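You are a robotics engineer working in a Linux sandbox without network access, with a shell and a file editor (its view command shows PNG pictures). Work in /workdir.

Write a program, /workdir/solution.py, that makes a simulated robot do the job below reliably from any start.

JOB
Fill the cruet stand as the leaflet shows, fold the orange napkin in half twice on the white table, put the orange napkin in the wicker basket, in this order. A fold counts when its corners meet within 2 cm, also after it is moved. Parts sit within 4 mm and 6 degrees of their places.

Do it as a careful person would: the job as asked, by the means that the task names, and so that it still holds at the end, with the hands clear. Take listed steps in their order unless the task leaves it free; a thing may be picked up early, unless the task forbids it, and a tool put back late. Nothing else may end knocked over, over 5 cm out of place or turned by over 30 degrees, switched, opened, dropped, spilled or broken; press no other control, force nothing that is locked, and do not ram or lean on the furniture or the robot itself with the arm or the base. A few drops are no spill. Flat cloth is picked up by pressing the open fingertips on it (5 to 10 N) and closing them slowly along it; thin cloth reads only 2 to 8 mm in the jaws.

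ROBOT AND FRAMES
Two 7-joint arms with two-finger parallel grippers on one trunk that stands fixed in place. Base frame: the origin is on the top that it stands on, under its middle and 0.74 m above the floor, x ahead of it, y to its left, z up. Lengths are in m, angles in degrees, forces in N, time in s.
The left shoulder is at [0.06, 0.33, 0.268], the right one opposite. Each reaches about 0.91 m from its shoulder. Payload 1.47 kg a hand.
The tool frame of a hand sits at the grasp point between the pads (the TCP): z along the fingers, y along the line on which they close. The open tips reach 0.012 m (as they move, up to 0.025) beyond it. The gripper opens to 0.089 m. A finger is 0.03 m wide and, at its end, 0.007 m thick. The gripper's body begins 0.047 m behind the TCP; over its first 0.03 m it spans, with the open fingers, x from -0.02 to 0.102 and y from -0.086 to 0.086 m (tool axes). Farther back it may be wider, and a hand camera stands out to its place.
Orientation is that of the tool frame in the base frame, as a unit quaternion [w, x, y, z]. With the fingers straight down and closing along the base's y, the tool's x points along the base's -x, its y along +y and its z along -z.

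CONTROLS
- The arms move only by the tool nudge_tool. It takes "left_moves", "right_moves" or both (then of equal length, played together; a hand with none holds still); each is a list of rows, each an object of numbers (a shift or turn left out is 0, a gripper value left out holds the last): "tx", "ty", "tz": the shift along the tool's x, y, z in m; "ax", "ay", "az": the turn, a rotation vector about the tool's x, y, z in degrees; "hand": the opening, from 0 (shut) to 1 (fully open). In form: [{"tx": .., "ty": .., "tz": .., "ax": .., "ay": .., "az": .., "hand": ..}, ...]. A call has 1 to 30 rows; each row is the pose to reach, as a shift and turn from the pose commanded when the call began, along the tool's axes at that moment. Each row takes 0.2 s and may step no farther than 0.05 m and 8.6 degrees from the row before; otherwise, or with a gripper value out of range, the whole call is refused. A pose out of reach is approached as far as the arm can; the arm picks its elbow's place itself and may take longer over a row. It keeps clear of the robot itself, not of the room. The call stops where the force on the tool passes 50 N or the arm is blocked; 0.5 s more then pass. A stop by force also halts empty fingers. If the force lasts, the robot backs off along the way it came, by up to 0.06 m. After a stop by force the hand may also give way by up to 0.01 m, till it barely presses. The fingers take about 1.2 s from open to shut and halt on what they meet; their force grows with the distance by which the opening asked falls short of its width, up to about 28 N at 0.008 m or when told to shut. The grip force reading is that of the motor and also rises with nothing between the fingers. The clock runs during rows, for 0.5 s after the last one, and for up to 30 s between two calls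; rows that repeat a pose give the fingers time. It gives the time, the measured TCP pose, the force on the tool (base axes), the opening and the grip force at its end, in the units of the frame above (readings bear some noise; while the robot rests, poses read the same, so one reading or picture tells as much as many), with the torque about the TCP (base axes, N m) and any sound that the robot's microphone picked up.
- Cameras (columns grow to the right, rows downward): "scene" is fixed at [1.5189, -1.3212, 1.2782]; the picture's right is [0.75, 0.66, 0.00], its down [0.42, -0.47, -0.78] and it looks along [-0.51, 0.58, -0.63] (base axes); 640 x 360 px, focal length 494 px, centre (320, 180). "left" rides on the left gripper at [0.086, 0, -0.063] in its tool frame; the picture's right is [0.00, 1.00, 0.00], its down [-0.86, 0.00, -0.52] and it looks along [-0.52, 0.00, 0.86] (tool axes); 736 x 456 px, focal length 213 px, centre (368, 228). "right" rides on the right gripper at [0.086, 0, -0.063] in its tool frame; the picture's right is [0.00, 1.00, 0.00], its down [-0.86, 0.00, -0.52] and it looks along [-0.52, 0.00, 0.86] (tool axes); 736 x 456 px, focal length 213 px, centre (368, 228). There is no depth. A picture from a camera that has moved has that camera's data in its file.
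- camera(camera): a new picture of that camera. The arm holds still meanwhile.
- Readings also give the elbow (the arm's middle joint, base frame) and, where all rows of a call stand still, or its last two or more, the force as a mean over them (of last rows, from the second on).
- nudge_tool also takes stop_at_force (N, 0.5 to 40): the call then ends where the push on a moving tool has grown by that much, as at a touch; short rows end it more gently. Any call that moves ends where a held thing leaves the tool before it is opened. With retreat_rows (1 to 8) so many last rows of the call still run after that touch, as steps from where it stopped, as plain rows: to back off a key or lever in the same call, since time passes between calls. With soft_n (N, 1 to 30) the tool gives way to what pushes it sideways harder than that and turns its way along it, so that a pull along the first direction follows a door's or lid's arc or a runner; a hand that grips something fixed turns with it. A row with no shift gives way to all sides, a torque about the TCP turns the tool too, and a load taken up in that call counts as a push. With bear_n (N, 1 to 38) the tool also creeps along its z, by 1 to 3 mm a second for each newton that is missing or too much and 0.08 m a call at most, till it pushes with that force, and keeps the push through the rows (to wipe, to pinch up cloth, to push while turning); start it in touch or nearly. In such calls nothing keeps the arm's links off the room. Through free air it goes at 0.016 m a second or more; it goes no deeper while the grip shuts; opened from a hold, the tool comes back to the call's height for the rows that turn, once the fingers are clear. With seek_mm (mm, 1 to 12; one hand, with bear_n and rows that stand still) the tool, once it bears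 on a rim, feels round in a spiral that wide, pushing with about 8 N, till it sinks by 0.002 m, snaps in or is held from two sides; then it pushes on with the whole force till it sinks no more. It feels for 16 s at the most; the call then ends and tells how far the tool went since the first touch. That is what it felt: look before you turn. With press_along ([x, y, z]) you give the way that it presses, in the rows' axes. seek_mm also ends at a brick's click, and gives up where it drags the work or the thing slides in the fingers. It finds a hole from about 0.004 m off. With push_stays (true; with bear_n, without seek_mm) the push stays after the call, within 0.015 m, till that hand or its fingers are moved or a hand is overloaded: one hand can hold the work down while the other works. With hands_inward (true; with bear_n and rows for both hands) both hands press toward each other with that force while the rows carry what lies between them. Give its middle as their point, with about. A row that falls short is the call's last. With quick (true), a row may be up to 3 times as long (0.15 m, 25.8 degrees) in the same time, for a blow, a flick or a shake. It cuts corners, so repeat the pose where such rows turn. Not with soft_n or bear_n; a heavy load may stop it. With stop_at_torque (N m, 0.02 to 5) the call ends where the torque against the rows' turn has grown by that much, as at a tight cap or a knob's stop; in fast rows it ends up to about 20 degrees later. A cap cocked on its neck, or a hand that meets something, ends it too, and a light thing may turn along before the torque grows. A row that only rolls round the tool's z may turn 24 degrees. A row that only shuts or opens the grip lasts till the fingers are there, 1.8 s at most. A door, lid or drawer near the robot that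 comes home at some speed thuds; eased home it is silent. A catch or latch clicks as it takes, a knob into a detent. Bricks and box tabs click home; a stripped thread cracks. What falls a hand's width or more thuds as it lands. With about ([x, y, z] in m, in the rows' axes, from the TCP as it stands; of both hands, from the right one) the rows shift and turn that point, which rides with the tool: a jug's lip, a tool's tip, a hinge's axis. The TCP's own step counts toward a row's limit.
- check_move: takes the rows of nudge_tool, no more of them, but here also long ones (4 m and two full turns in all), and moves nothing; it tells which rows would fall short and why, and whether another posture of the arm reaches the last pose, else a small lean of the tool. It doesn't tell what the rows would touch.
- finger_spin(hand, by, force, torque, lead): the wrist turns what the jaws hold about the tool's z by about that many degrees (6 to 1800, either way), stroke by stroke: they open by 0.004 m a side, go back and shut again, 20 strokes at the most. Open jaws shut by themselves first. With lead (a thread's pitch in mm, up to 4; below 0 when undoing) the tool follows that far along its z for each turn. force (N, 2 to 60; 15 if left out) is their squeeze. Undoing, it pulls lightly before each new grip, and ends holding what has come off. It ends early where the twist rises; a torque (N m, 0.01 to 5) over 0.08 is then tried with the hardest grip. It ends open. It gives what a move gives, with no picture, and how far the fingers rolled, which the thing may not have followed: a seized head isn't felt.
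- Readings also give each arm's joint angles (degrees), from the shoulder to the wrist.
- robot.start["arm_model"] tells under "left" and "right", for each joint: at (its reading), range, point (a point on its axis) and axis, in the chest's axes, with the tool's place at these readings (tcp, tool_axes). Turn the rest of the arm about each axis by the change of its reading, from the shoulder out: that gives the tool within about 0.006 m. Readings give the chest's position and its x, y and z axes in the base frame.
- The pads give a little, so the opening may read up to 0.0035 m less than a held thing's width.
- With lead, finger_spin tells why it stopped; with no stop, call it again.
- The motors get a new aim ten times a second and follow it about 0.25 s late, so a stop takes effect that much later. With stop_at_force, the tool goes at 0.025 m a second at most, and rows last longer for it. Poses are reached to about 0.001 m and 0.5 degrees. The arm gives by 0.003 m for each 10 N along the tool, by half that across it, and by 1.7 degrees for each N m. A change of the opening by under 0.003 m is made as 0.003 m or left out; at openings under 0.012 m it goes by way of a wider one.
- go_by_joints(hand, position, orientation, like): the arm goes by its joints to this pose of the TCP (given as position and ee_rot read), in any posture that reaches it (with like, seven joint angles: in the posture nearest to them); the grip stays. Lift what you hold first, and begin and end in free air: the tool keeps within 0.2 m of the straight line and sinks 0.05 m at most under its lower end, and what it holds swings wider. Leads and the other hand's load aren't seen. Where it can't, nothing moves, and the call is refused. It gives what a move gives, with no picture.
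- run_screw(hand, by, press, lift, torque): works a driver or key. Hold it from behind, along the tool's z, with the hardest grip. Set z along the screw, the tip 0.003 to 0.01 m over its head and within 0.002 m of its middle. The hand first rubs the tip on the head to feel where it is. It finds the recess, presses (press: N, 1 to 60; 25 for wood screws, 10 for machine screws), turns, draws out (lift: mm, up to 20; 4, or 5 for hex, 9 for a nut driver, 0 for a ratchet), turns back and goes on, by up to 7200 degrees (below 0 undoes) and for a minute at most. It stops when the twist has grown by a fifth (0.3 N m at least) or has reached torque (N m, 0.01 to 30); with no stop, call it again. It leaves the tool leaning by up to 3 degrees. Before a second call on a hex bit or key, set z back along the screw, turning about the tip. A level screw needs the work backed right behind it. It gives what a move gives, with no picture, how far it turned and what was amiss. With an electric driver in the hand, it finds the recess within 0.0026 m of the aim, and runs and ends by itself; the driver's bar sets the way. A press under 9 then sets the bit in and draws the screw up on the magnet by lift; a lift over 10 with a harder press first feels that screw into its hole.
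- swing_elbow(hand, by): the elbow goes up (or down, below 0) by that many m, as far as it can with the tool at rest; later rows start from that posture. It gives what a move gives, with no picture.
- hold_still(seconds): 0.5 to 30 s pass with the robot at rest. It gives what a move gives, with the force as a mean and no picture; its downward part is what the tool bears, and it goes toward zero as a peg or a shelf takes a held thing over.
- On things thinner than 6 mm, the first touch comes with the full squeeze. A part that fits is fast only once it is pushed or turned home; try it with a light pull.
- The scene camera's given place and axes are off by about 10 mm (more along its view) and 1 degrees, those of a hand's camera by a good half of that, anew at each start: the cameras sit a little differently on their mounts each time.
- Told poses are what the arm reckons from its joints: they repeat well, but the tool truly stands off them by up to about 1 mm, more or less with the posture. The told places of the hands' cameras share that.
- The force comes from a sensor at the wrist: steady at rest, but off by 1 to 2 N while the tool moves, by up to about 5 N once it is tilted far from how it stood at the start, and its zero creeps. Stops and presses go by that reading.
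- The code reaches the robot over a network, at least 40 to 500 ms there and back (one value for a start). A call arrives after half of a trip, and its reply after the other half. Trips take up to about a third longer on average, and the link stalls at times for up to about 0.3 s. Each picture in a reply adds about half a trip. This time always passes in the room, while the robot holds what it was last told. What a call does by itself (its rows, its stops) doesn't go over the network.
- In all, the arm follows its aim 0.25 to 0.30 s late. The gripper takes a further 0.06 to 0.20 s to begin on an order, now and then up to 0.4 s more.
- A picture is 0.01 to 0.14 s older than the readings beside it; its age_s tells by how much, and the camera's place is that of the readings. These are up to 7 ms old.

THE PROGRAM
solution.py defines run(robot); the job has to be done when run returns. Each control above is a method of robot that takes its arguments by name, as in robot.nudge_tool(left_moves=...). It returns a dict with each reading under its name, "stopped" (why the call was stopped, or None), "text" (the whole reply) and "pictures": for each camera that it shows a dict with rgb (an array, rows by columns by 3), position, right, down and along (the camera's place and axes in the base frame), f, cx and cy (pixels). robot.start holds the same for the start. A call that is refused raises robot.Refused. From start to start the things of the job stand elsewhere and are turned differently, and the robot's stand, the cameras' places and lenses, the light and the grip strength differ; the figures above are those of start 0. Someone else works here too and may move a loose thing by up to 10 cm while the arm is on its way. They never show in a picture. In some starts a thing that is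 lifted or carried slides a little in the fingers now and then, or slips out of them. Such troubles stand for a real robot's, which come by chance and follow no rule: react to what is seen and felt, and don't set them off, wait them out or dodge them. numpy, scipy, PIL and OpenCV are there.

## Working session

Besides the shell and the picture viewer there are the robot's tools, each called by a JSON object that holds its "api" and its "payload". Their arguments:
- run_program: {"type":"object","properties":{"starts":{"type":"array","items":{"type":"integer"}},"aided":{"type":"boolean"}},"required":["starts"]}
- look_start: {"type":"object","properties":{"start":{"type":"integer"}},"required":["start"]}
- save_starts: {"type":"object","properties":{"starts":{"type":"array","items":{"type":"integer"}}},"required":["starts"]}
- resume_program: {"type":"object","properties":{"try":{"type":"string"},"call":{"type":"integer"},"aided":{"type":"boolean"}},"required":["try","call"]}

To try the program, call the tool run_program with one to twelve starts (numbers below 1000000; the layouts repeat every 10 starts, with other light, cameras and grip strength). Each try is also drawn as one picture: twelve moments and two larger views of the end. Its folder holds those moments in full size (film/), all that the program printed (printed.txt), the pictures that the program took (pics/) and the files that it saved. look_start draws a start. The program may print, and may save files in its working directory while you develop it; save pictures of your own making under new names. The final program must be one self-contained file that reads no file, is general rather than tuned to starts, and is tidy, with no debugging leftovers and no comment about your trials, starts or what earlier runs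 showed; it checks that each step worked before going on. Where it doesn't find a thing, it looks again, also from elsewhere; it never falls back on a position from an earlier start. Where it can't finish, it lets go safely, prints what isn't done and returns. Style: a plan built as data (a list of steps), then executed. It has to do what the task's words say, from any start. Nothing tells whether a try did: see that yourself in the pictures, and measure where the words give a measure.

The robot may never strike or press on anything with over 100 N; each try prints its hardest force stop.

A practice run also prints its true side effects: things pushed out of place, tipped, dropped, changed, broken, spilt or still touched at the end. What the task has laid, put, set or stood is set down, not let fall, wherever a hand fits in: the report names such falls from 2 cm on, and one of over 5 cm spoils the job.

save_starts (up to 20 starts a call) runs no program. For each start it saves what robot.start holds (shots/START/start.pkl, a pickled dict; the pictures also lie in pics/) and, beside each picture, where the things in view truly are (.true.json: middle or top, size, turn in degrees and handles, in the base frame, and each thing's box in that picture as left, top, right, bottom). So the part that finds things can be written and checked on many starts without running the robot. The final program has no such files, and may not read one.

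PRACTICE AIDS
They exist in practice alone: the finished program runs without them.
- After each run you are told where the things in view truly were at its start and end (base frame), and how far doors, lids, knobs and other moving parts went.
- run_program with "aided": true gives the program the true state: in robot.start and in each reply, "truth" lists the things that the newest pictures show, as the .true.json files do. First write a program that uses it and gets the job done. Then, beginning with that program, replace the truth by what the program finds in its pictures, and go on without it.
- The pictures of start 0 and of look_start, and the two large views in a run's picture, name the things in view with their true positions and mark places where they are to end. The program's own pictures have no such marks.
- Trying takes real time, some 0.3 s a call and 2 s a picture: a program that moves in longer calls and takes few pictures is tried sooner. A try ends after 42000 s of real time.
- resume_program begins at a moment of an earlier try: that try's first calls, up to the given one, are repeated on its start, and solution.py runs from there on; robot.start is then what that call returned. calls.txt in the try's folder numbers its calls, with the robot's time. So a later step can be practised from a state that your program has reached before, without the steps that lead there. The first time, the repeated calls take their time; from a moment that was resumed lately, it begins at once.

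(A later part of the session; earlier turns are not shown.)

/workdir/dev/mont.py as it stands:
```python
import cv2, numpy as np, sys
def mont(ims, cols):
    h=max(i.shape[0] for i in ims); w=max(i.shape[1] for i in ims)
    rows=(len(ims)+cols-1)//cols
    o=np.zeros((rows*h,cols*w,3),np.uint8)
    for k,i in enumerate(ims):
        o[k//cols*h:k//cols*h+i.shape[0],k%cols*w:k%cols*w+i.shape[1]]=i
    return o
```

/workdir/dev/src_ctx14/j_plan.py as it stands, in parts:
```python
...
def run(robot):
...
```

```bash
cd /workdir; cat dev/t29.py
```

```text
from ds import *
import os,re
S=build('a_base','b_view')
IM=[]
for run in sys.argv[1:]:
    ix=index(run); IX=None; out=[]
    for n,c,t in ix:
        if not t.startswith(('fold','put_in_basket')): continue
        v=load(run,n); T=v['T'].get('orange napkin')
        if not T: continue
        C=np.array(T['own_corners'])
        if IX is None: IX=[int(np.argmax((C-C.mean(0))[:,:2]@np.array(d))) for d in [(-1,-1),(-1,1),(1,-1),(1,1)]]
        if t.startswith('put_in_basket') and 'see_basket' not in t:
            n4=C[IX]; mid=np.array(T['centre'])[:2]; ang=S.bearing(n4.mean(0)[:2]-mid)-45; R=S.spin(ang)
            out.append('%s a%d '%(t.split('/')[-1][:6],ang)+' '.join('(%d,%d)'%tuple(np.round(1000*((n4[k]-n4[3])@R)[:2])) for k in(1,0,2)))
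            last=v
    print(run,'L2 L3 L4 rel L1:',' | '.join(out))
    V=view(S,last,last['mount']); b=np.array(last['T']['wicker basket']['centre']); G=S.plane_grid(S.around(b,.14),.0007,.01)
    im=np.clip(V.at(V.tone,G)*230,0,255).astype(np.uint8)[::-1,:,::-1].copy(); cv2.putText(im,run,(3,14),0,.5,(0,0,0),1); IM.append(im[:400,:400])
while len(IM)%4: IM.append(IM[0]*0)
cv2.imwrite('/tmp/a.png',np.vstack([np.hstack(IM[i:i+4]) for i in range(0,len(IM),4)]))
```

```bash
cd /workdir/dev; cat ds.py | head -40; python t29.py $(cd ../runs; ls -d 042_* 043_* 045_* 048_* | tr '\n' ' ') 2>&1 | cut -c1-420 | tail -50
```

```text
import sys,glob,pickle,types; sys.path.insert(0,'/workdir/dev')
import numpy as np, cv2
from mont import mont
def build(*parts):
    m=types.ModuleType('S'); exec(compile(''.join(open(f'/workdir/src/{p}.py').read() for p in parts),'S','exec'),m.__dict__); return m
def load(run,n):
    v=pickle.load(open(f'/workdir/runs/{run}/v{n:03d}.pkl','rb')); p=v['pic']
    if 'png' in p: p['rgb']=cv2.imdecode(p.pop('png'),1)
    v['T']={t['name']:t for t in v['truth'] or []}; return v
def index(run):
    o=[]
    for l in open(f'/workdir/runs/{run}/log.txt'):
        w=l.split()
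        if len(w)>3 and w[1]=='pic': o.append((int(w[2][1:]),w[3],' '.join(w[4:])))
    return o
def pose(S,st,h):
    w,x,y,z=st[h+'_ee_rot']; return S.Pose(np.array(st[h+'_position']),S.Rotation.from_quat([x,y,z,w]).as_matrix())
def view(S,v,mount):
    h=v['cam']
    return S.View(v['pic'],mount) if h=='scene' else S.View(v['pic'],mount,pose(S,v['st'],h),v['st'][h+'_opening'])
def start(s): return pickle.load(open(f'/workdir/shots/{s}/start.pkl','rb'))
def start_views(S,s,mounts=None):
    st=start(s); return {c:view(S,{'pic':st['pictures'][c],'cam':c,'st':st},(mounts or {}).get(c,np.zeros(6))) for c in ('left','scene','right')}
def truth(s):
    import json; d={}
    for c in ['scene','left','right']:
        for t in json.load(open(f'/workdir/shots/{s}/pics/000_{c}.true.json'))['things']: d[t['name']]=t
    return d
def show(V,z=1,flip=True):
    i=np.clip(V.tone*200,0,255).astype(np.uint8)[...,::-1].copy(); return cv2.resize(i,None,fx=z,fy=z,interpolation=cv2.INTER_CUBIC)
042_start0 L2 L3 L4 rel L1: look_d a-1 (13,-9) (3,0) (14,-9) | look_d a45 (13,-9) (3,0) (14,-10) | _hem_c a45 (13,-9) (3,0) (14,-10) | _pinch a41 (13,-8) (3,1) (17,-10) | _sprea a3 (12,-8) (5,-1) (19,-16) | look_d a1 (13,-7) (5,-1) (20,-17)
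042_start1 L2 L3 L4 rel L1: look_d a-1 (8,-7) (-2,6) (8,-4) | look_d a41 (7,-7) (-2,6) (9,-4) | _hem_c a41 (7,-7) (-2,6) (9,-4) | _pinch a41 (7,-7) (-2,6) (9,-3) | _sprea a5 (4,-7) (-4,-4) (11,-15) | look_d a4 (4,-7) (-3,-3) (13,-15)
042_start12 L2 L3 L4 rel L1: look_d a-1 (6,-5) (-3,5) (3,-2) | look_d a40 (6,-5) (-3,5) (3,-1) | _hem_c a40 (6,-5) (-3,5) (3,-1) | _pinch a38 (6,-4) (-3,5) (4,-2) | _sprea a-4 (4,-4) (-7,-3) (1,-10) | look_d a-4 (4,-4) (-7,-1) (2,-7)
042_start13 L2 L3 L4 rel L1: look_d a-1 (15,-9) (8,-12) (14,-20) | look_d a43 (15,-9) (9,-11) (15,-18) | _hem_c a43 (15,-9) (9,-11) (15,-18) | _pinch a41 (15,-10) (9,-15) (21,-24) | _sprea a-9 (14,-5) (11,-22) (28,-35) | look_d a-9 (14,-5) (11,-20) (28,-34)
042_start2 L2 L3 L4 rel L1: look_d a-1 (6,-5) (-5,5) (1,-1) | look_d a40 (5,-5) (-6,5) (0,0) | _hem_c a40 (5,-5) (-6,5) (0,0) | _pinch a39 (6,-5) (-4,0) (3,-5) | _sprea a-15 (5,-1) (-3,-2) (9,-11) | look_d a-14 (6,1) (-2,-1) (10,-9)
042_start3 L2 L3 L4 rel L1: look_d a-1 (5,-3) (-2,1) (2,-4) | look_d a44 (5,-2) (-2,1) (2,-4) | _hem_c a44 (5,-2) (-2,1) (2,-4) | _pinch a44 (5,-2) (-2,1) (4,-3) | _sprea a6 (7,-1) (1,-9) (6,-11) | look_d a6 (8,-1) (1,-9) (7,-11)
042_start4 L2 L3 L4 rel L1: look_d a-2 (10,-5) (2,3) (8,-6) | look_d a46 (9,-4) (1,4) (8,-5) | _hem_c a46 (9,-4) (1,4) (8,-5) | _pinch a45 (9,-5) (1,4) (8,-6) | _sprea a11 (10,2) (-1,6) (2,-11) | look_d a10 (10,2) (-1,6) (3,-10)
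042_start5 L2 L3 L4 rel L1: look_d a-2 (7,-7) (-3,5) (6,-4) | look_d a49 (7,-6) (-3,5) (6,-3) | _hem_c a49 (7,-6) (-3,5) (6,-3) | _pinch a48 (7,-5) (-3,4) (7,-3) | _sprea a17 (3,-4) (-7,4) (7,-13) | look_d a16 (3,-4) (-7,4) (7,-12)
042_start6 L2 L3 L4 rel L1: look_d a-2 (8,-7) (-1,-5) (1,-8) | look_d a42 (8,-6) (-1,-5) (2,-8) | _hem_c a42 (8,-6) (-1,-5) (2,-8) | _pinch a41 (9,-7) (-1,-9) (2,-13) | _sprea a-9 (9,-4) (4,-20) (13,-24) | look_d a-9 (9,-4) (4,-20) (13,-24)
042_start7 L2 L3 L4 rel L1: look_d a-2 (5,-5) (-7,7) (0,0) | look_d a39 (5,-4) (-7,7) (1,1) | _hem_c a39 (5,-4) (-7,7) (1,1) | _pinch a39 (4,-5) (-7,4) (1,-2) | _sprea a-6 (3,-2) (-7,1) (6,-5) | look_d a-6 (3,-3) (-7,0) (6,-6)
042_start8 L2 L3 L4 rel L1: look_d a-3 (4,-4) (-5,5) (0,-1) | look_d a53 (4,-3) (-5,5) (-1,-1) | _hem_c a53 (4,-3) (-5,5) (-1,-1) | _pinch a52 (4,-3) (-6,3) (0,-4) | _sprea a0 (3,1) (-6,2) (6,-6) | look_d a0 (3,2) (-6,2) (6,-5)
042_start9 L2 L3 L4 rel L1: look_d a1 (1,-1) (-10,13) (-7,4) | look_d a39 (1,-1) (-9,14) (-6,5) | _hem_c a39 (1,-1) (-9,14) (-6,5) | _pinch a38 (2,-1) (-9,12) (-4,4) | _sprea a3 (0,-1) (-10,14) (0,10) | look_d a2 (1,0) (-8,13) (2,9)
043_start0 L2 L3 L4 rel L1: look_d a-3 (5,-4) (1,4) (4,-1) | look_d a46 (6,-4) (1,4) (5,-1) | _hem_c a46 (6,-4) (1,4) (5,-1) | _pinch a47 (6,-3) (-1,3) (1,-3) | _sprea a8 (2,-3) (-5,-2) (-4,-6) | look_d a9 (2,-2) (-5,-2) (-4,-4)
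043_start1 L2 L3 L4 rel L1: look_d a-2 (8,-3) (4,7) (6,2) | look_d a41 (7,-4) (4,6) (6,2) | _hem_c a41 (7,-4) (4,6) (6,2) | _pinch a42 (7,-4) (4,7) (5,0) | _sprea a9 (8,0) (1,9) (0,1) | look_d a9 (8,0) (0,9) (0,2)
043_start12 L2 L3 L4 rel L1: look_d a-3 (7,-3) (2,3) (5,-3) | look_d a40 (6,-4) (1,3) (4,-2) | _hem_c a40 (6,-4) (1,3) (4,-2) | _pinch a40 (6,-4) (-1,2) (4,-3) | _sprea a-5 (3,-3) (-3,-4) (-2,-8) | look_d a-4 (3,-3) (-2,-2) (1,-2)
043_start13 L2 L3 L4 rel L1: look_d a-2 (12,-8) (8,-1) (15,-9) | look_d a43 (12,-7) (8,0) (16,-9) | _hem_c a43 (12,-7) (8,0) (16,-9) | _pinch a43 (12,-7) (9,-4) (17,-11) | _sprea a0 (12,-3) (11,-5) (22,-11) | look_d a0 (12,-4) (11,-6) (22,-12)
043_start2 L2 L3 L4 rel L1: 
043_start3 L2 L3 L4 rel L1: look_d a-1 (10,-6) (3,4) (10,-4) | look_d a44 (11,-6) (4,4) (11,-3) | _hem_c a44 (11,-6) (4,4) (11,-3) | _pinch a45 (11,-6) (4,3) (11,-5) | _sprea a9 (6,-1) (-2,-1) (3,-11) | look_d a9 (6,-2) (-2,-1) (3,-10)
043_start4 L2 L3 L4 rel L1: look_d a-2 (3,-2) (-3,6) (3,0) | look_d a45 (2,-2) (-4,6) (3,0) | _hem_c a45 (2,-2) (-4,6) (3,0) | _pinch a45 (4,-2) (-4,6) (4,1) | _sprea a10 (0,-3) (-4,-4) (4,-7) | look_d a10 (0,-2) (-4,-3) (4,-7)
043_start5 L2 L3 L4 rel L1: 
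043_start6 L2 L3 L4 rel L1: look_d a-2 (10,-8) (1,4) (11,-5) | look_d a42 (10,-7) (0,5) (11,-4) | _hem_c a42 (10,-7) (0,5) (11,-4) | _pinch a41 (10,-8) (0,3) (12,-6) | _sprea a1 (6,-10) (-1,-8) (14,-21) | look_d a1 (6,-10) (-1,-7) (16,-19)
043_start7 L2 L3 L4 rel L1: look_d a-3 (2,-2) (-4,5) (1,-1) | look_d a39 (3,-1) (-3,5) (2,0) | _hem_c a39 (3,-1) (-3,5) (2,0) | _pinch a39 (3,-1) (-3,5) (4,0) | _sprea a-4 (5,1) (0,2) (8,1) | look_d a-5 (5,2) (0,2) (8,1)
043_start8 L2 L3 L4 rel L1: look_d a-2 (6,-6) (-5,6) (8,-2) | look_d a51 (6,-6) (-4,5) (8,-2) | _hem_c a51 (6,-6) (-4,5) (8,-2) | _pinch a52 (6,-6) (-4,6) (3,-1) | _sprea a6 (3,-5) (-6,-3) (-1,-8) | look_d a7 (3,-5) (-6,-1) (0,-5)
043_start9 L2 L3 L4 rel L1: look_d a-2 (-1,-1) (-10,8) (-2,3) | look_d a38 (-1,-1) (-11,7) (-2,2) | _hem_c a38 (-1,-1) (-11,7) (-2,2) | _pinch a37 (-1,-1) (-10,8) (0,3) | _sprea a-8 (0,-2) (-9,-9) (-1,-10) | look_d a-7 (0,-2) (-8,-8) (0,-8)
045_start13 L2 L3 L4 rel L1: 
045_start2 L2 L3 L4 rel L1: 
045_start5 L2 L3 L4 rel L1: 
045_start6 L2 L3 L4 rel L1: 
045_start8 L2 L3 L4 rel L1: 
048_start13 L2 L3 L4 rel L1: 
048_start2 L2 L3 L4 rel L1: look_d a-2 (4,-4) (-4,5) (2,-2) | look_d a38 (3,-4) (-4,4) (2,-2) | _hem_c a38 (3,-4) (-4,4) (2,-2) | look_d a-11 (2,-3) (-5,-5) (4,-3)
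048_start21 L2 L3 L4 rel L1: look_d a-1 (-1,-1) (-11,10) (-1,4) | look_d a41 (-1,-1) (-12,9) (-1,3) | _hem_c a41 (-1,-1) (-12,9) (-1,3) | look_d a15 (-2,3) (-10,12) (-4,-1)
048_start23 L2 L3 L4 rel L1: look_d a-2 (4,-3) (-1,5) (4,-1) | look_d a44 (4,-3) (-1,5) (5,-1) | _hem_c a44 (4,-3) (-1,5) (5,-1) | look_d a9 (1,-3) (-4,-2) (-1,-5)
048_start24 L2 L3 L4 rel L1: 
048_start27 L2 L3 L4 rel L1: look_d a-2 (3,-3) (-6,5) (0,-1) | look_d a38 (3,-2) (-6,6) (1,-1) | _hem_c a38 (3,-2) (-6,6) (1,-1) | look_d a-2 (1,-3) (-8,-4) (0,-6)
048_start29 L2 L3 L4 rel L1: look_d a-2 (-6,-2) (-14,3) (2,0) | look_d a40 (-6,-2) (-13,3) (3,0) | _hem_c a40 (-6,-2) (-13,3) (3,0) | look_d a-6 (-4,1) (-12,-6) (5,-10)
048_start30 L2 L3 L4 rel L1: look_d a-2 (3,-3) (-3,4) (4,-3) | look_d a45 (3,-3) (-3,4) (4,-2) | _hem_c a45 (3,-3) (-3,4) (4,-2) | look_d a1 (3,-3) (-1,-11) (16,-16)
048_start38 L2 L3 L4 rel L1: look_d a-1 (1,-5) (-9,8) (5,1) | look_d a50 (0,-5) (-9,8) (4,1) | _hem_c a50 (0,-5) (-9,8) (4,1) | look_d a11 (-2,-4) (-7,8) (7,-9)
048_start39 L2 L3 L4 rel L1: look_d a-2 (3,-2) (0,4) (3,-1) | look_d a40 (3,-1) (0,4) (3,-1) | _hem_c a40 (3,-1) (0,4) (3,-1) | look_d a-3 (3,0) (2,-2) (16,-16)
048_start5 L2 L3 L4 rel L1: look_d a-3 (6,-4) (2,0) (5,-5) | look_d a49 (5,-3) (2,1) (5,-4) | _hem_c a49 (5,-3) (2,1) (5,-4) | look_d a6 (6,-1) (1,-4) (1,-5)
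048_start6 L2 L3 L4 rel L1: look_d a-2 (4,-3) (-3,6) (4,-1) | look_d a43 (4,-3) (-4,6) (4,-1) | _hem_c a43 (4,-3) (-4,6) (4,-1) | look_d a6 (1,-2) (-6,1) (1,-3)
```

```bash
cd /workdir; grep -H "## bench" runs/048_*/log.txt runs/045_*/log.txt | sed 's/runs.//; s/.log.txt//'; grep -A28 "def bare_spot" src/d_cruetfind.py; grep -H "## again" runs/04[78]_*/log.txt runs/029_*/log.txt runs/030_*/log.txt| cut -c1-100
```

```text
048_start2:## bench [  0.405   0.125 -25.   ]
048_start21:## bench [  0.4     0.326 -25.   ]
048_start23:## bench [  0.395   0.405 -15.   ]
048_start24:## bench [ 0.385  0.432 -5.   ]
048_start27:## bench [  0.405   0.244 -25.   ]
048_start29:## bench [  0.415   0.185 -25.   ]
048_start30:## bench [  0.4     0.252 -25.   ]
048_start38:## bench [  0.4     0.188 -30.   ]
048_start39:## bench [  0.415   0.188 -25.   ]
048_start5:## bench [  0.4    0.28 -30.  ]
048_start6:## bench [  0.395   0.259 -25.   ]
def bare_spot(view, near):
    """A place near that one with bare white table all round it."""
    step = 0.004
    grid = plane_grid(around(near, 0.2), step)
    bare = (view.at((view.light > 0.6) & (np.abs(view.warmth) < 0.06), grid) > 0.5) & view.sees(grid)
    room = ndimage.distance_transform_edt(np.pad(bare, 1))[1:-1, 1:-1] * step
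    merit = np.minimum(room, 0.08) - 0.15 * np.linalg.norm(grid[..., :2] - near, axis=-1)
    return grid[np.unravel_index(merit.argmax(), merit.shape)][:2]
runs/030_start1/log.txt:## again  [ 0.4856 -0.0455 -1.2551]
```

```bash
cd /workdir/dev; cat > t30.py <<'E'
import subprocess,re,sys,numpy as np,itertools,os
runs=[r for r in sorted(os.listdir('../runs')) if r[:3] in sys.argv[1].split(',')]
out=subprocess.run(['python','t29.py',*runs],capture_output=True,text=True).stdout
B=[];D=[]
for l in out.splitlines():
    parts=[p for p in l.split(':',1)[1].split('|') if '(' in p]
    if len(parts)<3: continue
    f=lambda p: np.array(re.findall(r'\((-?\d+),(-?\d+)\)',p),float)
    b,e=f(parts[0]),f(parts[-1])
    if l[:3] in sys.argv[2].split(','): B.append(b)
    D.append(e-b)
B=np.array(B);D=np.array(D); print(len(B),len(D)); print('before',B.mean(0).round(1).tolist(),B.std(0).round(1).tolist()); print('shift',D.mean(0).round(1).tolist(),D.std(0).round(1).tolist())
rng=np.random.default_rng(0); N=20000
b=B[rng.integers(len(B),size=N)]+rng.normal(0,1.2,(N,3,2)); d=D[rng.integers(len(D),size=N)]+rng.normal(0,1.2,(N,3,2))
def mx(X):
    X=np.concatenate([np.zeros((len(X),1,2)),X],1); return np.sqrt((np.linalg.norm(X[:,:,None]-X[:,None],axis=-1).max((1,2)))**2+4**2)
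res=[]
for s,x,y in itertools.product(range(-4,9,2),range(-8,7,2),range(-2,11,1)):
    dl=np.array([[s,0],[s+x,y],[x,y]],float)
    f2=mx(b+dl)>20; e=mx(b+dl+d)>20
    res.append(((f2|e).mean(),f2.mean(),e.mean(),s,x,y))
res.sort()
for r in res[:6]+[r for r in res if r[3:]==(0,0,0)]: print(np.round(r,3))
E
python t30.py 043,048 048
```

```text
10 20
before [[2.1, -3.0], [-4.9, 5.0], [2.8, -0.9]] [[3.2, 1.1], [4.8, 2.6], [1.9, 2.3]]
shift [[-1.4, 1.5], [-0.8, -6.4], [0.3, -5.4]] [[2.0, 1.8], [2.8, 4.6], [6.1, 5.0]]
[0.109 0.01  0.101 8.    0.    1.   ]
[0.109 0.01  0.101 6.    0.    1.   ]
[0.11  0.022 0.092 8.    0.    2.   ]
[0.111 0.022 0.094 6.    0.    2.   ]
[1.12e-01 7.00e-03 1.06e-01 8.00e+00 2.00e+00 2.00e+00]
[0.113 0.007 0.108 6.    2.    2.   ]
[0.171 0.007 0.167 0.    0.    0.   ]
```

```bash
cd /workdir; cat dev/e33.py; cat dev/keys.py | head -20; grep -n "put_in_basket\|## mounts\|## see" runs/048_start30/log.txt | cut -c1-230 | tail -42; tail -22 runs/048_start30/calls.txt | cut -c1-100
```

```text
def run(robot):
    arms=Arms(robot); eyes=Eyes(arms); eyes.mounts['left'][:]=np.array(VAR['mount'])/1000; eyes.basket=np.array(VAR['basket']); eyes.table_edge=VAR['edge']; eyes.stand=np.array(VAR['stand'])
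    N=Napkin(arms,eyes); F=N.fingers; h='left'; eyes.look(h); IX.extend(VAR['ix'])
    print(own().tolist(),arms.opening(h))
    tip=tip_of(arms.pose(h))[:2]; fw=heading(90-1.5); 
    _fol=Arms.follow
    def fol(s,w,**k):
        r=_fol(s,w,**k)
        if 'lay_over' in TAG() and 'stroke' not in TAG(): eyes.look(h); print(round(s.opening(h)*1000,1),(own()[[0,2]]*1000).round().tolist())
        return r
    Arms.follow=fol
    F.lay_over({h:np.array([tip[0]+.011,VAR['end']])},fw,-1.5,0.0075,SHORT2,0.025)
    N.middle=np.array([.44,VAR['end']-.085]); N.see(.17); tell('F2'); print(*OUT)
KEYS={0: [1.5189, -1.3212, 1.2782], 1: [0.9404, -0.6714, 1.1221], 2: [1.0626, -0.7783, 1.0618], 3: [1.0503, 0.8657, 1.0641], 4: [1.0118, -0.5262, 1.098], 5: [0.9328, -0.9006, 0.9283], 6: [1.2064, 0.8439, 1.2965], 7: [1.0581, 0.5806, 1.1113], 8: [1.1185, -0.9251, 1.4035], 9: [1.0326, -0.9259, 0.9563], 10: [0.7777, -1.0269, 0.8725], 11: [1.0116, -1.1749, 1.1002], 12: [1.0293, -0.8537, 1.0238], 13: [1.0589, -0.64, 0.9019], 14: [1.2025, -1.4376, 1.182], 15: [1.0995, -0.5753, 1.1729], 16: [0.8624, -0.6647, 1.1892], 17: [0.9785, 0.6123, 1.1249], 18: [0.9003, 0.5086, 1.1704], 19: [1.238, -1.1471, 1.1384], 20: [0.8837, -0.7409, 1.2005], 22: [1.3621, -1.6031, 1.1758], 23: [0.9904, -0.8422, 0.8753], 24: [0.9486, -0.7772, 1.4174], 25: [1.0948, 0.8576, 1.4159], 28: [1.1677, -0.865, 0.888], 29: [0.9213, 0.6717, 1.0359], 32: [1.1149, -0.7694, 1.0281], 38: [1.29, -0.9271, 1.2867], 39: [1.1413, -1.3352, 0.9771]}
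def which(robot):
    p=robot.start['pictures']['scene']['position']
    for k,v in KEYS.items():
        if np.abs(np.array(v)-p).max()<1e-3: return k
26:## mounts {'scene': [0.0, 0.0, 0.0, 0.0, 0.0, 0.0], 'left': [-6.7, -3.5, 1.5, 5.3, 2.0, 0.8], 'right': [3.1, -5.9, -2.7, 6.7, 8.6, -0.9]} [ 0.4850705  -0.14437615  0.05025974] (0,1)
215:## see [0.663 0.376] -1.1 [0.353 0.348] ['(-1,2)', '(-1,-1)', '(-2,2)', '(-2,0)'] edge 0.5770000000000004 own [[0.496, 0.203, 0.001], [0.497, 0.547, 0.001], [0.838, 0.196, 0.001], [0.839, 0.54, 0.001]]
227:## see [0.406 0.254] -20.5 [0.352 0.347] ['(-1,2)', '(-1,1)', '(-1,2)', '(-1,-1)'] edge 0.5770000000000004 own [[0.19, 0.148, 0.001], [0.311, 0.469, 0.001], [0.511, 0.028, 0.001], [0.618, 0.355, 0.001]]
238:## see [0.402 0.252] -21.6 [0.349 0.347] ['(0,1)', '(-1,0)', '(-1,2)', '(-1,0)'] edge 0.5770000000000004 own [[0.184, 0.15, 0.001], [0.311, 0.469, 0.001], [0.501, 0.024, 0.001], [0.618, 0.344, 0.001]]
263:## see [0.484 0.215] -19.2 [0.176 0.355] ['(-154,53)', '(-154,68)', '(0,2)', '(0,2)'] edge 0.5770000000000004 own [[0.499, 0.024, 0.004], [0.617, 0.339, 0.002], [0.504, 0.018, 0.001], [0.615, 0.343, 0.001]]
275:## see [0.44  0.252] -0.7 [0.176 0.353] ['(-161,2)', '(-166,17)', '(-1,3)', '(2,-1)'] edge 0.5770000000000004 own [[0.515, 0.076, 0.004], [0.527, 0.41, 0.002], [0.522, 0.072, 0.001], [0.523, 0.413, 0.001]]
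295:## see [0.439 0.326] -3.0 [0.177 0.179] ['(-177,-154)', '(-164,14)', '(-3,-166)', '(5,3)'] edge 0.5770000000000004 own [[0.521, 0.406, 0.002], [0.527, 0.399, 0.002], [0.528, 0.399, 0.003], [0.524, 0.402, 0.001]]
297:268 510.6 put_in_basket/see_basket/look_down/rise   L2 [0.3933, 0.3372, 0.2034] F[0.4, -0.7, 0.9] M[0.1, 0.1, 0.03] o0.0888 g0.0 J[-9.8, -42.0, 9.2, 162.9, 10.3, 39.0, -7.7]  
298:269 513.2 put_in_basket/see_basket/look_down/glide   L8 [0.605, 0.1073, 0.2681] F[0.8, -0.5, 1.0] M[0.08, 0.16, 0.0] o0.0888 g0.1 J[-2.5, 8.3, 26.2, 107.9, -5.8, 44.7, 4.0]  
299:270 pic v060 left put_in_basket/see_basket/look_down
300:271 516.0 put_in_basket/see/look_down/glide   L8 [0.3901, 0.326, 0.1989] F[1.0, -0.5, 1.2] M[0.08, 0.2, 0.03] o0.0888 g0.1 J[-9.1, -42.5, 10.6, 163.8, 11.9, 38.7, -8.8]  
301:272 pic v061 left put_in_basket/see/look_down
302:## see [0.44  0.326] -5.1 [0.181 0.174] ['(-178,-152)', '(-164,14)', '(-4,-168)', '(2,6)'] edge 0.5770000000000004 own [[0.521, 0.406, 0.002], [0.527, 0.399, 0.002], [0.528, 0.399, 0.003], [0.524, 0.402, 0.001]]
303:273 519.0 put_in_basket/bring/slide/glide   L8 [0.4402, 0.3257, 0.1856] F[0.3, -0.3, 0.7] M[0.03, 0.05, -0.01] o0.0696 g0.1 J[-6.4, -14.3, 6.9, 139.1, 1.8, 55.1, -35.1]  
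304:274 520.7 put_in_basket/bring/slide   L4 [0.4392, 0.325, 0.0492] F[0.5, -0.6, 0.6] M[0.08, 0.08, 0.0] o0.0696 g0.0 J[-6.5, 3.3, 7.0, 147.6, -0.2, 29.2, -34.0]  
305:275 522.3 put_in_basket/bring/slide   L4 [0.4395, 0.3259, 0.0249] F[0.8, -0.2, 0.8] M[0.02, 0.11, 0.01] o0.0696 g0.1 J[-6.2, 7.8, 6.5, 147.8, -2.3, 24.6, -32.1]  
306:276 523.8 put_in_basket/bring/slide/settle  {'bear_n': 5} L4 [0.4398, 0.3255, 0.0215] F[0.0, -0.6, 3.2] M[0.05, 0.11, 0.0] o0.07 g0.6 J[-6.2, 8.4, 6.5, 147.8, -2.5, 23.9, -32.0]  
307:277 525.9 put_in_basket/bring/slide  {'bear_n': 5} L7 [0.5603, 0.313, 0.0213] F[-0.7, -0.1, 5.5] M[0.05, 0.1, 0.0] o0.07 g1.0 J[-0.1, 25.1, 2.1, 121.5, -1.7, 33.6, -6.7]  
308:278 527.9 put_in_basket/bring/slide  {'bear_n': 5} L6 [0.6774, 0.2991, 0.0213] F[0.0, -0.1, 3.9] M[0.0, 0.15, -0.01] o0.07 g0.6 J[5.1, 43.3, -2.7, 89.8, 2.3, 47.0, 16.0]  
309:279 529.6 put_in_basket/bring/slide/rise   L5 [0.6768, 0.2989, 0.1433] F[0.6, -0.5, 0.5] M[0.07, 0.1, -0.01] o0.0696 g0.2 J[5.3, 33.0, -3.0, 85.6, 1.7, 61.4, 16.3]  
310:280 531.1 put_in_basket/bring/see/look_down/rise   L4 [0.6771, 0.2992, 0.1959] F[0.6, -0.4, 0.5] M[0.06, 0.09, 0.0] o0.0696 g0.0 J[5.2, 30.6, -3.1, 80.6, 1.5, 68.8, 16.4]  
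311:281 533.5 put_in_basket/bring/see/look_down/glide   L8 [0.6293, 0.3014, 0.1986] F[0.6, -0.5, 0.7] M[0.07, 0.11, 0.01] o0.0888 g0.0 J[4.0, 8.3, -1.1, 119.0, -0.2, 32.6, 0.4]  
312:282 pic v062 left put_in_basket/bring/see/look_down
313:## see [0.677 0.3  ] 45.0 [0.177 0.177] ['(2,-233)', '(-120,-113)', '(122,-111)', '(0,6)'] edge 0.5770000000000004 own [[0.671, 0.413, 0.002], [0.68, 0.413, 0.002], [0.68, 0.414, 0.003], [0.676, 0.413, 0.001]]
314:283 536.2 put_in_basket/take/poise/glide   L8 [0.6731, 0.2007, 0.205] F[0.9, -0.2, 0.8] M[0.02, 0.12, 0.0] o0.0536 g0.0 J[10.7, 32.3, 1.6, 76.4, -0.7, 71.2, 12.3]  
315:284 537.9 put_in_basket/take/poise   L5 [0.6737, 0.2005, 0.0857] F[0.9, -0.5, 1.0] M[0.05, 0.13, 0.0] o0.0536 g0.1 J[11.7, 39.2, 0.9, 85.1, -2.3, 56.0, 13.6]  
316:285 pic v063 left put_in_basket/take/_hem_close_up
317:286 539.3 put_in_basket/take/poise   L1 [0.6728, 0.2042, 0.0842] F[0.5, -0.2, 1.1] M[0.02, 0.09, -0.01] o0.0536 g0.0 J[11.3, 39.0, 0.9, 85.6, -2.3, 55.8, 13.3]  
318:287 540.3 put_in_basket/take/pinch   L1 [0.6737, 0.2053, 0.0569] F[0.7, -0.2, 0.4] M[0.03, 0.11, 0.0] o0.0536 g0.0 J[11.3, 41.5, 0.8, 86.2, -2.3, 52.7, 13.3]  
319:288 541.9 put_in_basket/take/pinch   L4 [0.6735, 0.2047, 0.0316] F[0.9, -0.9, 0.8] M[0.12, 0.14, 0.01] o0.0536 g0.0 J[11.4, 43.9, 0.8, 86.6, -2.4, 49.8, 13.4]  
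320:289 543.8 put_in_basket/take/pinch/_level  {'bear_n': 8, 'push_stays': True} L6 [0.6751, 0.205, 0.0234] F[-1.2, 0.2, 8.0] M[0.21, 0.17, 0.03] o0.0545 g1.6 J[11.6, 44.8, 0.5, 86.7, -2.8, 48.5, 13.8]  
321:290 547.1 put_in_basket/take/pinch  {'bear_n': 8} L13 [0.6754, 0.2305, 0.0268] F[1.3, -0.8, 7.0] M[0.09, 0.13, 0.02] o0.0052 g6.0 J[11.1, 43.8, -1.0, 87.8, -4.1, 48.7, 13.4]  
322:291 549.0 put_in_basket/take/pinch   L6 [0.6725, 0.2305, 0.0274] F[0.8, -0.6, 2.2] M[0.1, 0.06, 0.0] o0.0048 g4.5 J[11.1, 43.6, -1.0, 88.0, -4.1, 49.2, 13.4]  
324:292 550.8 put_in_basket   L5 [0.6731, 0.2327, 0.0652] F[1.2, -0.3, 0.8] M[0.06, 0.19, 0.0] o0.0028 g27.9 J[8.1, 39.3, 1.2, 88.7, -1.1, 51.7, 9.6]  
325:293 554.2 put_in_basket   L13 [0.705, 0.1342, 0.1344] F[0.6, -0.3, 0.8] M[0.05, 0.09, 0.02] o0.0028 g27.9 J[14.7, 46.3, 3.5, 65.1, -2.6, 68.0, 11.2]  
326:294 557.6 put_in_basket   L13 [0.6872, -0.002, 0.1356] F[0.7, -0.2, 1.0] M[0.03, 0.11, 0.04] o0.0028 g27.9 J[23.1, 54.2, 9.7, 52.3, -8.2, 70.3, -10.2]  
327:295 560.9 put_in_basket   L13 [0.6403, -0.0598, 0.0445] F[1.3, 0.3, 2.0] M[0.02, 0.1, 0.03] o0.0028 g28.1 J[29.2, 60.0, 9.2, 56.1, -9.1, 64.0, -3.2]  
328:296 563.0 put_in_basket/spread   L7 [0.6293, -0.0735, 0.0441] F[0.6, -0.6, 0.6] M[0.07, 0.11, 0.0] o0.0364 g0.0 J[30.5, 59.8, 9.3, 56.6, -9.1, 64.0, -1.6]  
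329:297 565.3 put_in_basket/look_down/rise   L7 [0.6272, -0.0729, 0.2054] F[1.8, -0.4, 1.0] M[0.07, 0.28, -0.01] o0.0364 g0.1 J[30.5, 47.9, 10.1, 51.9, -8.1, 76.6, -2.2]  
330:298 567.6 put_in_basket/look_down/glide   L8 [0.6554, 0.0306, 0.2279] F[0.6, -0.5, 0.7] M[0.09, 0.11, 0.01] o0.0888 g0.0 J[20.3, 24.6, 7.7, 91.4, -4.4, 44.4, 2.6]  
331:299 pic v064 left put_in_basket/look_down
278 527.9 s nudge_tool
279 529.6 s nudge_tool
280 531.1 s nudge_tool
281 533.5 s nudge_tool
282 533.7 s camera
283 536.2 s nudge_tool
284 537.9 s nudge_tool
285 538.1 s camera
286 539.3 s nudge_tool
287 540.3 s nudge_tool
288 541.9 s nudge_tool
289 543.8 s nudge_tool
290 547.1 s nudge_tool
291 549.0 s nudge_tool
292 550.8 s nudge_tool
293 554.2 s nudge_tool
294 557.6 s nudge_tool
295 560.9 s nudge_tool
296 563.0 s nudge_tool
297 565.3 s nudge_tool
298 567.6 s nudge_tool
299 567.8 s camera
```

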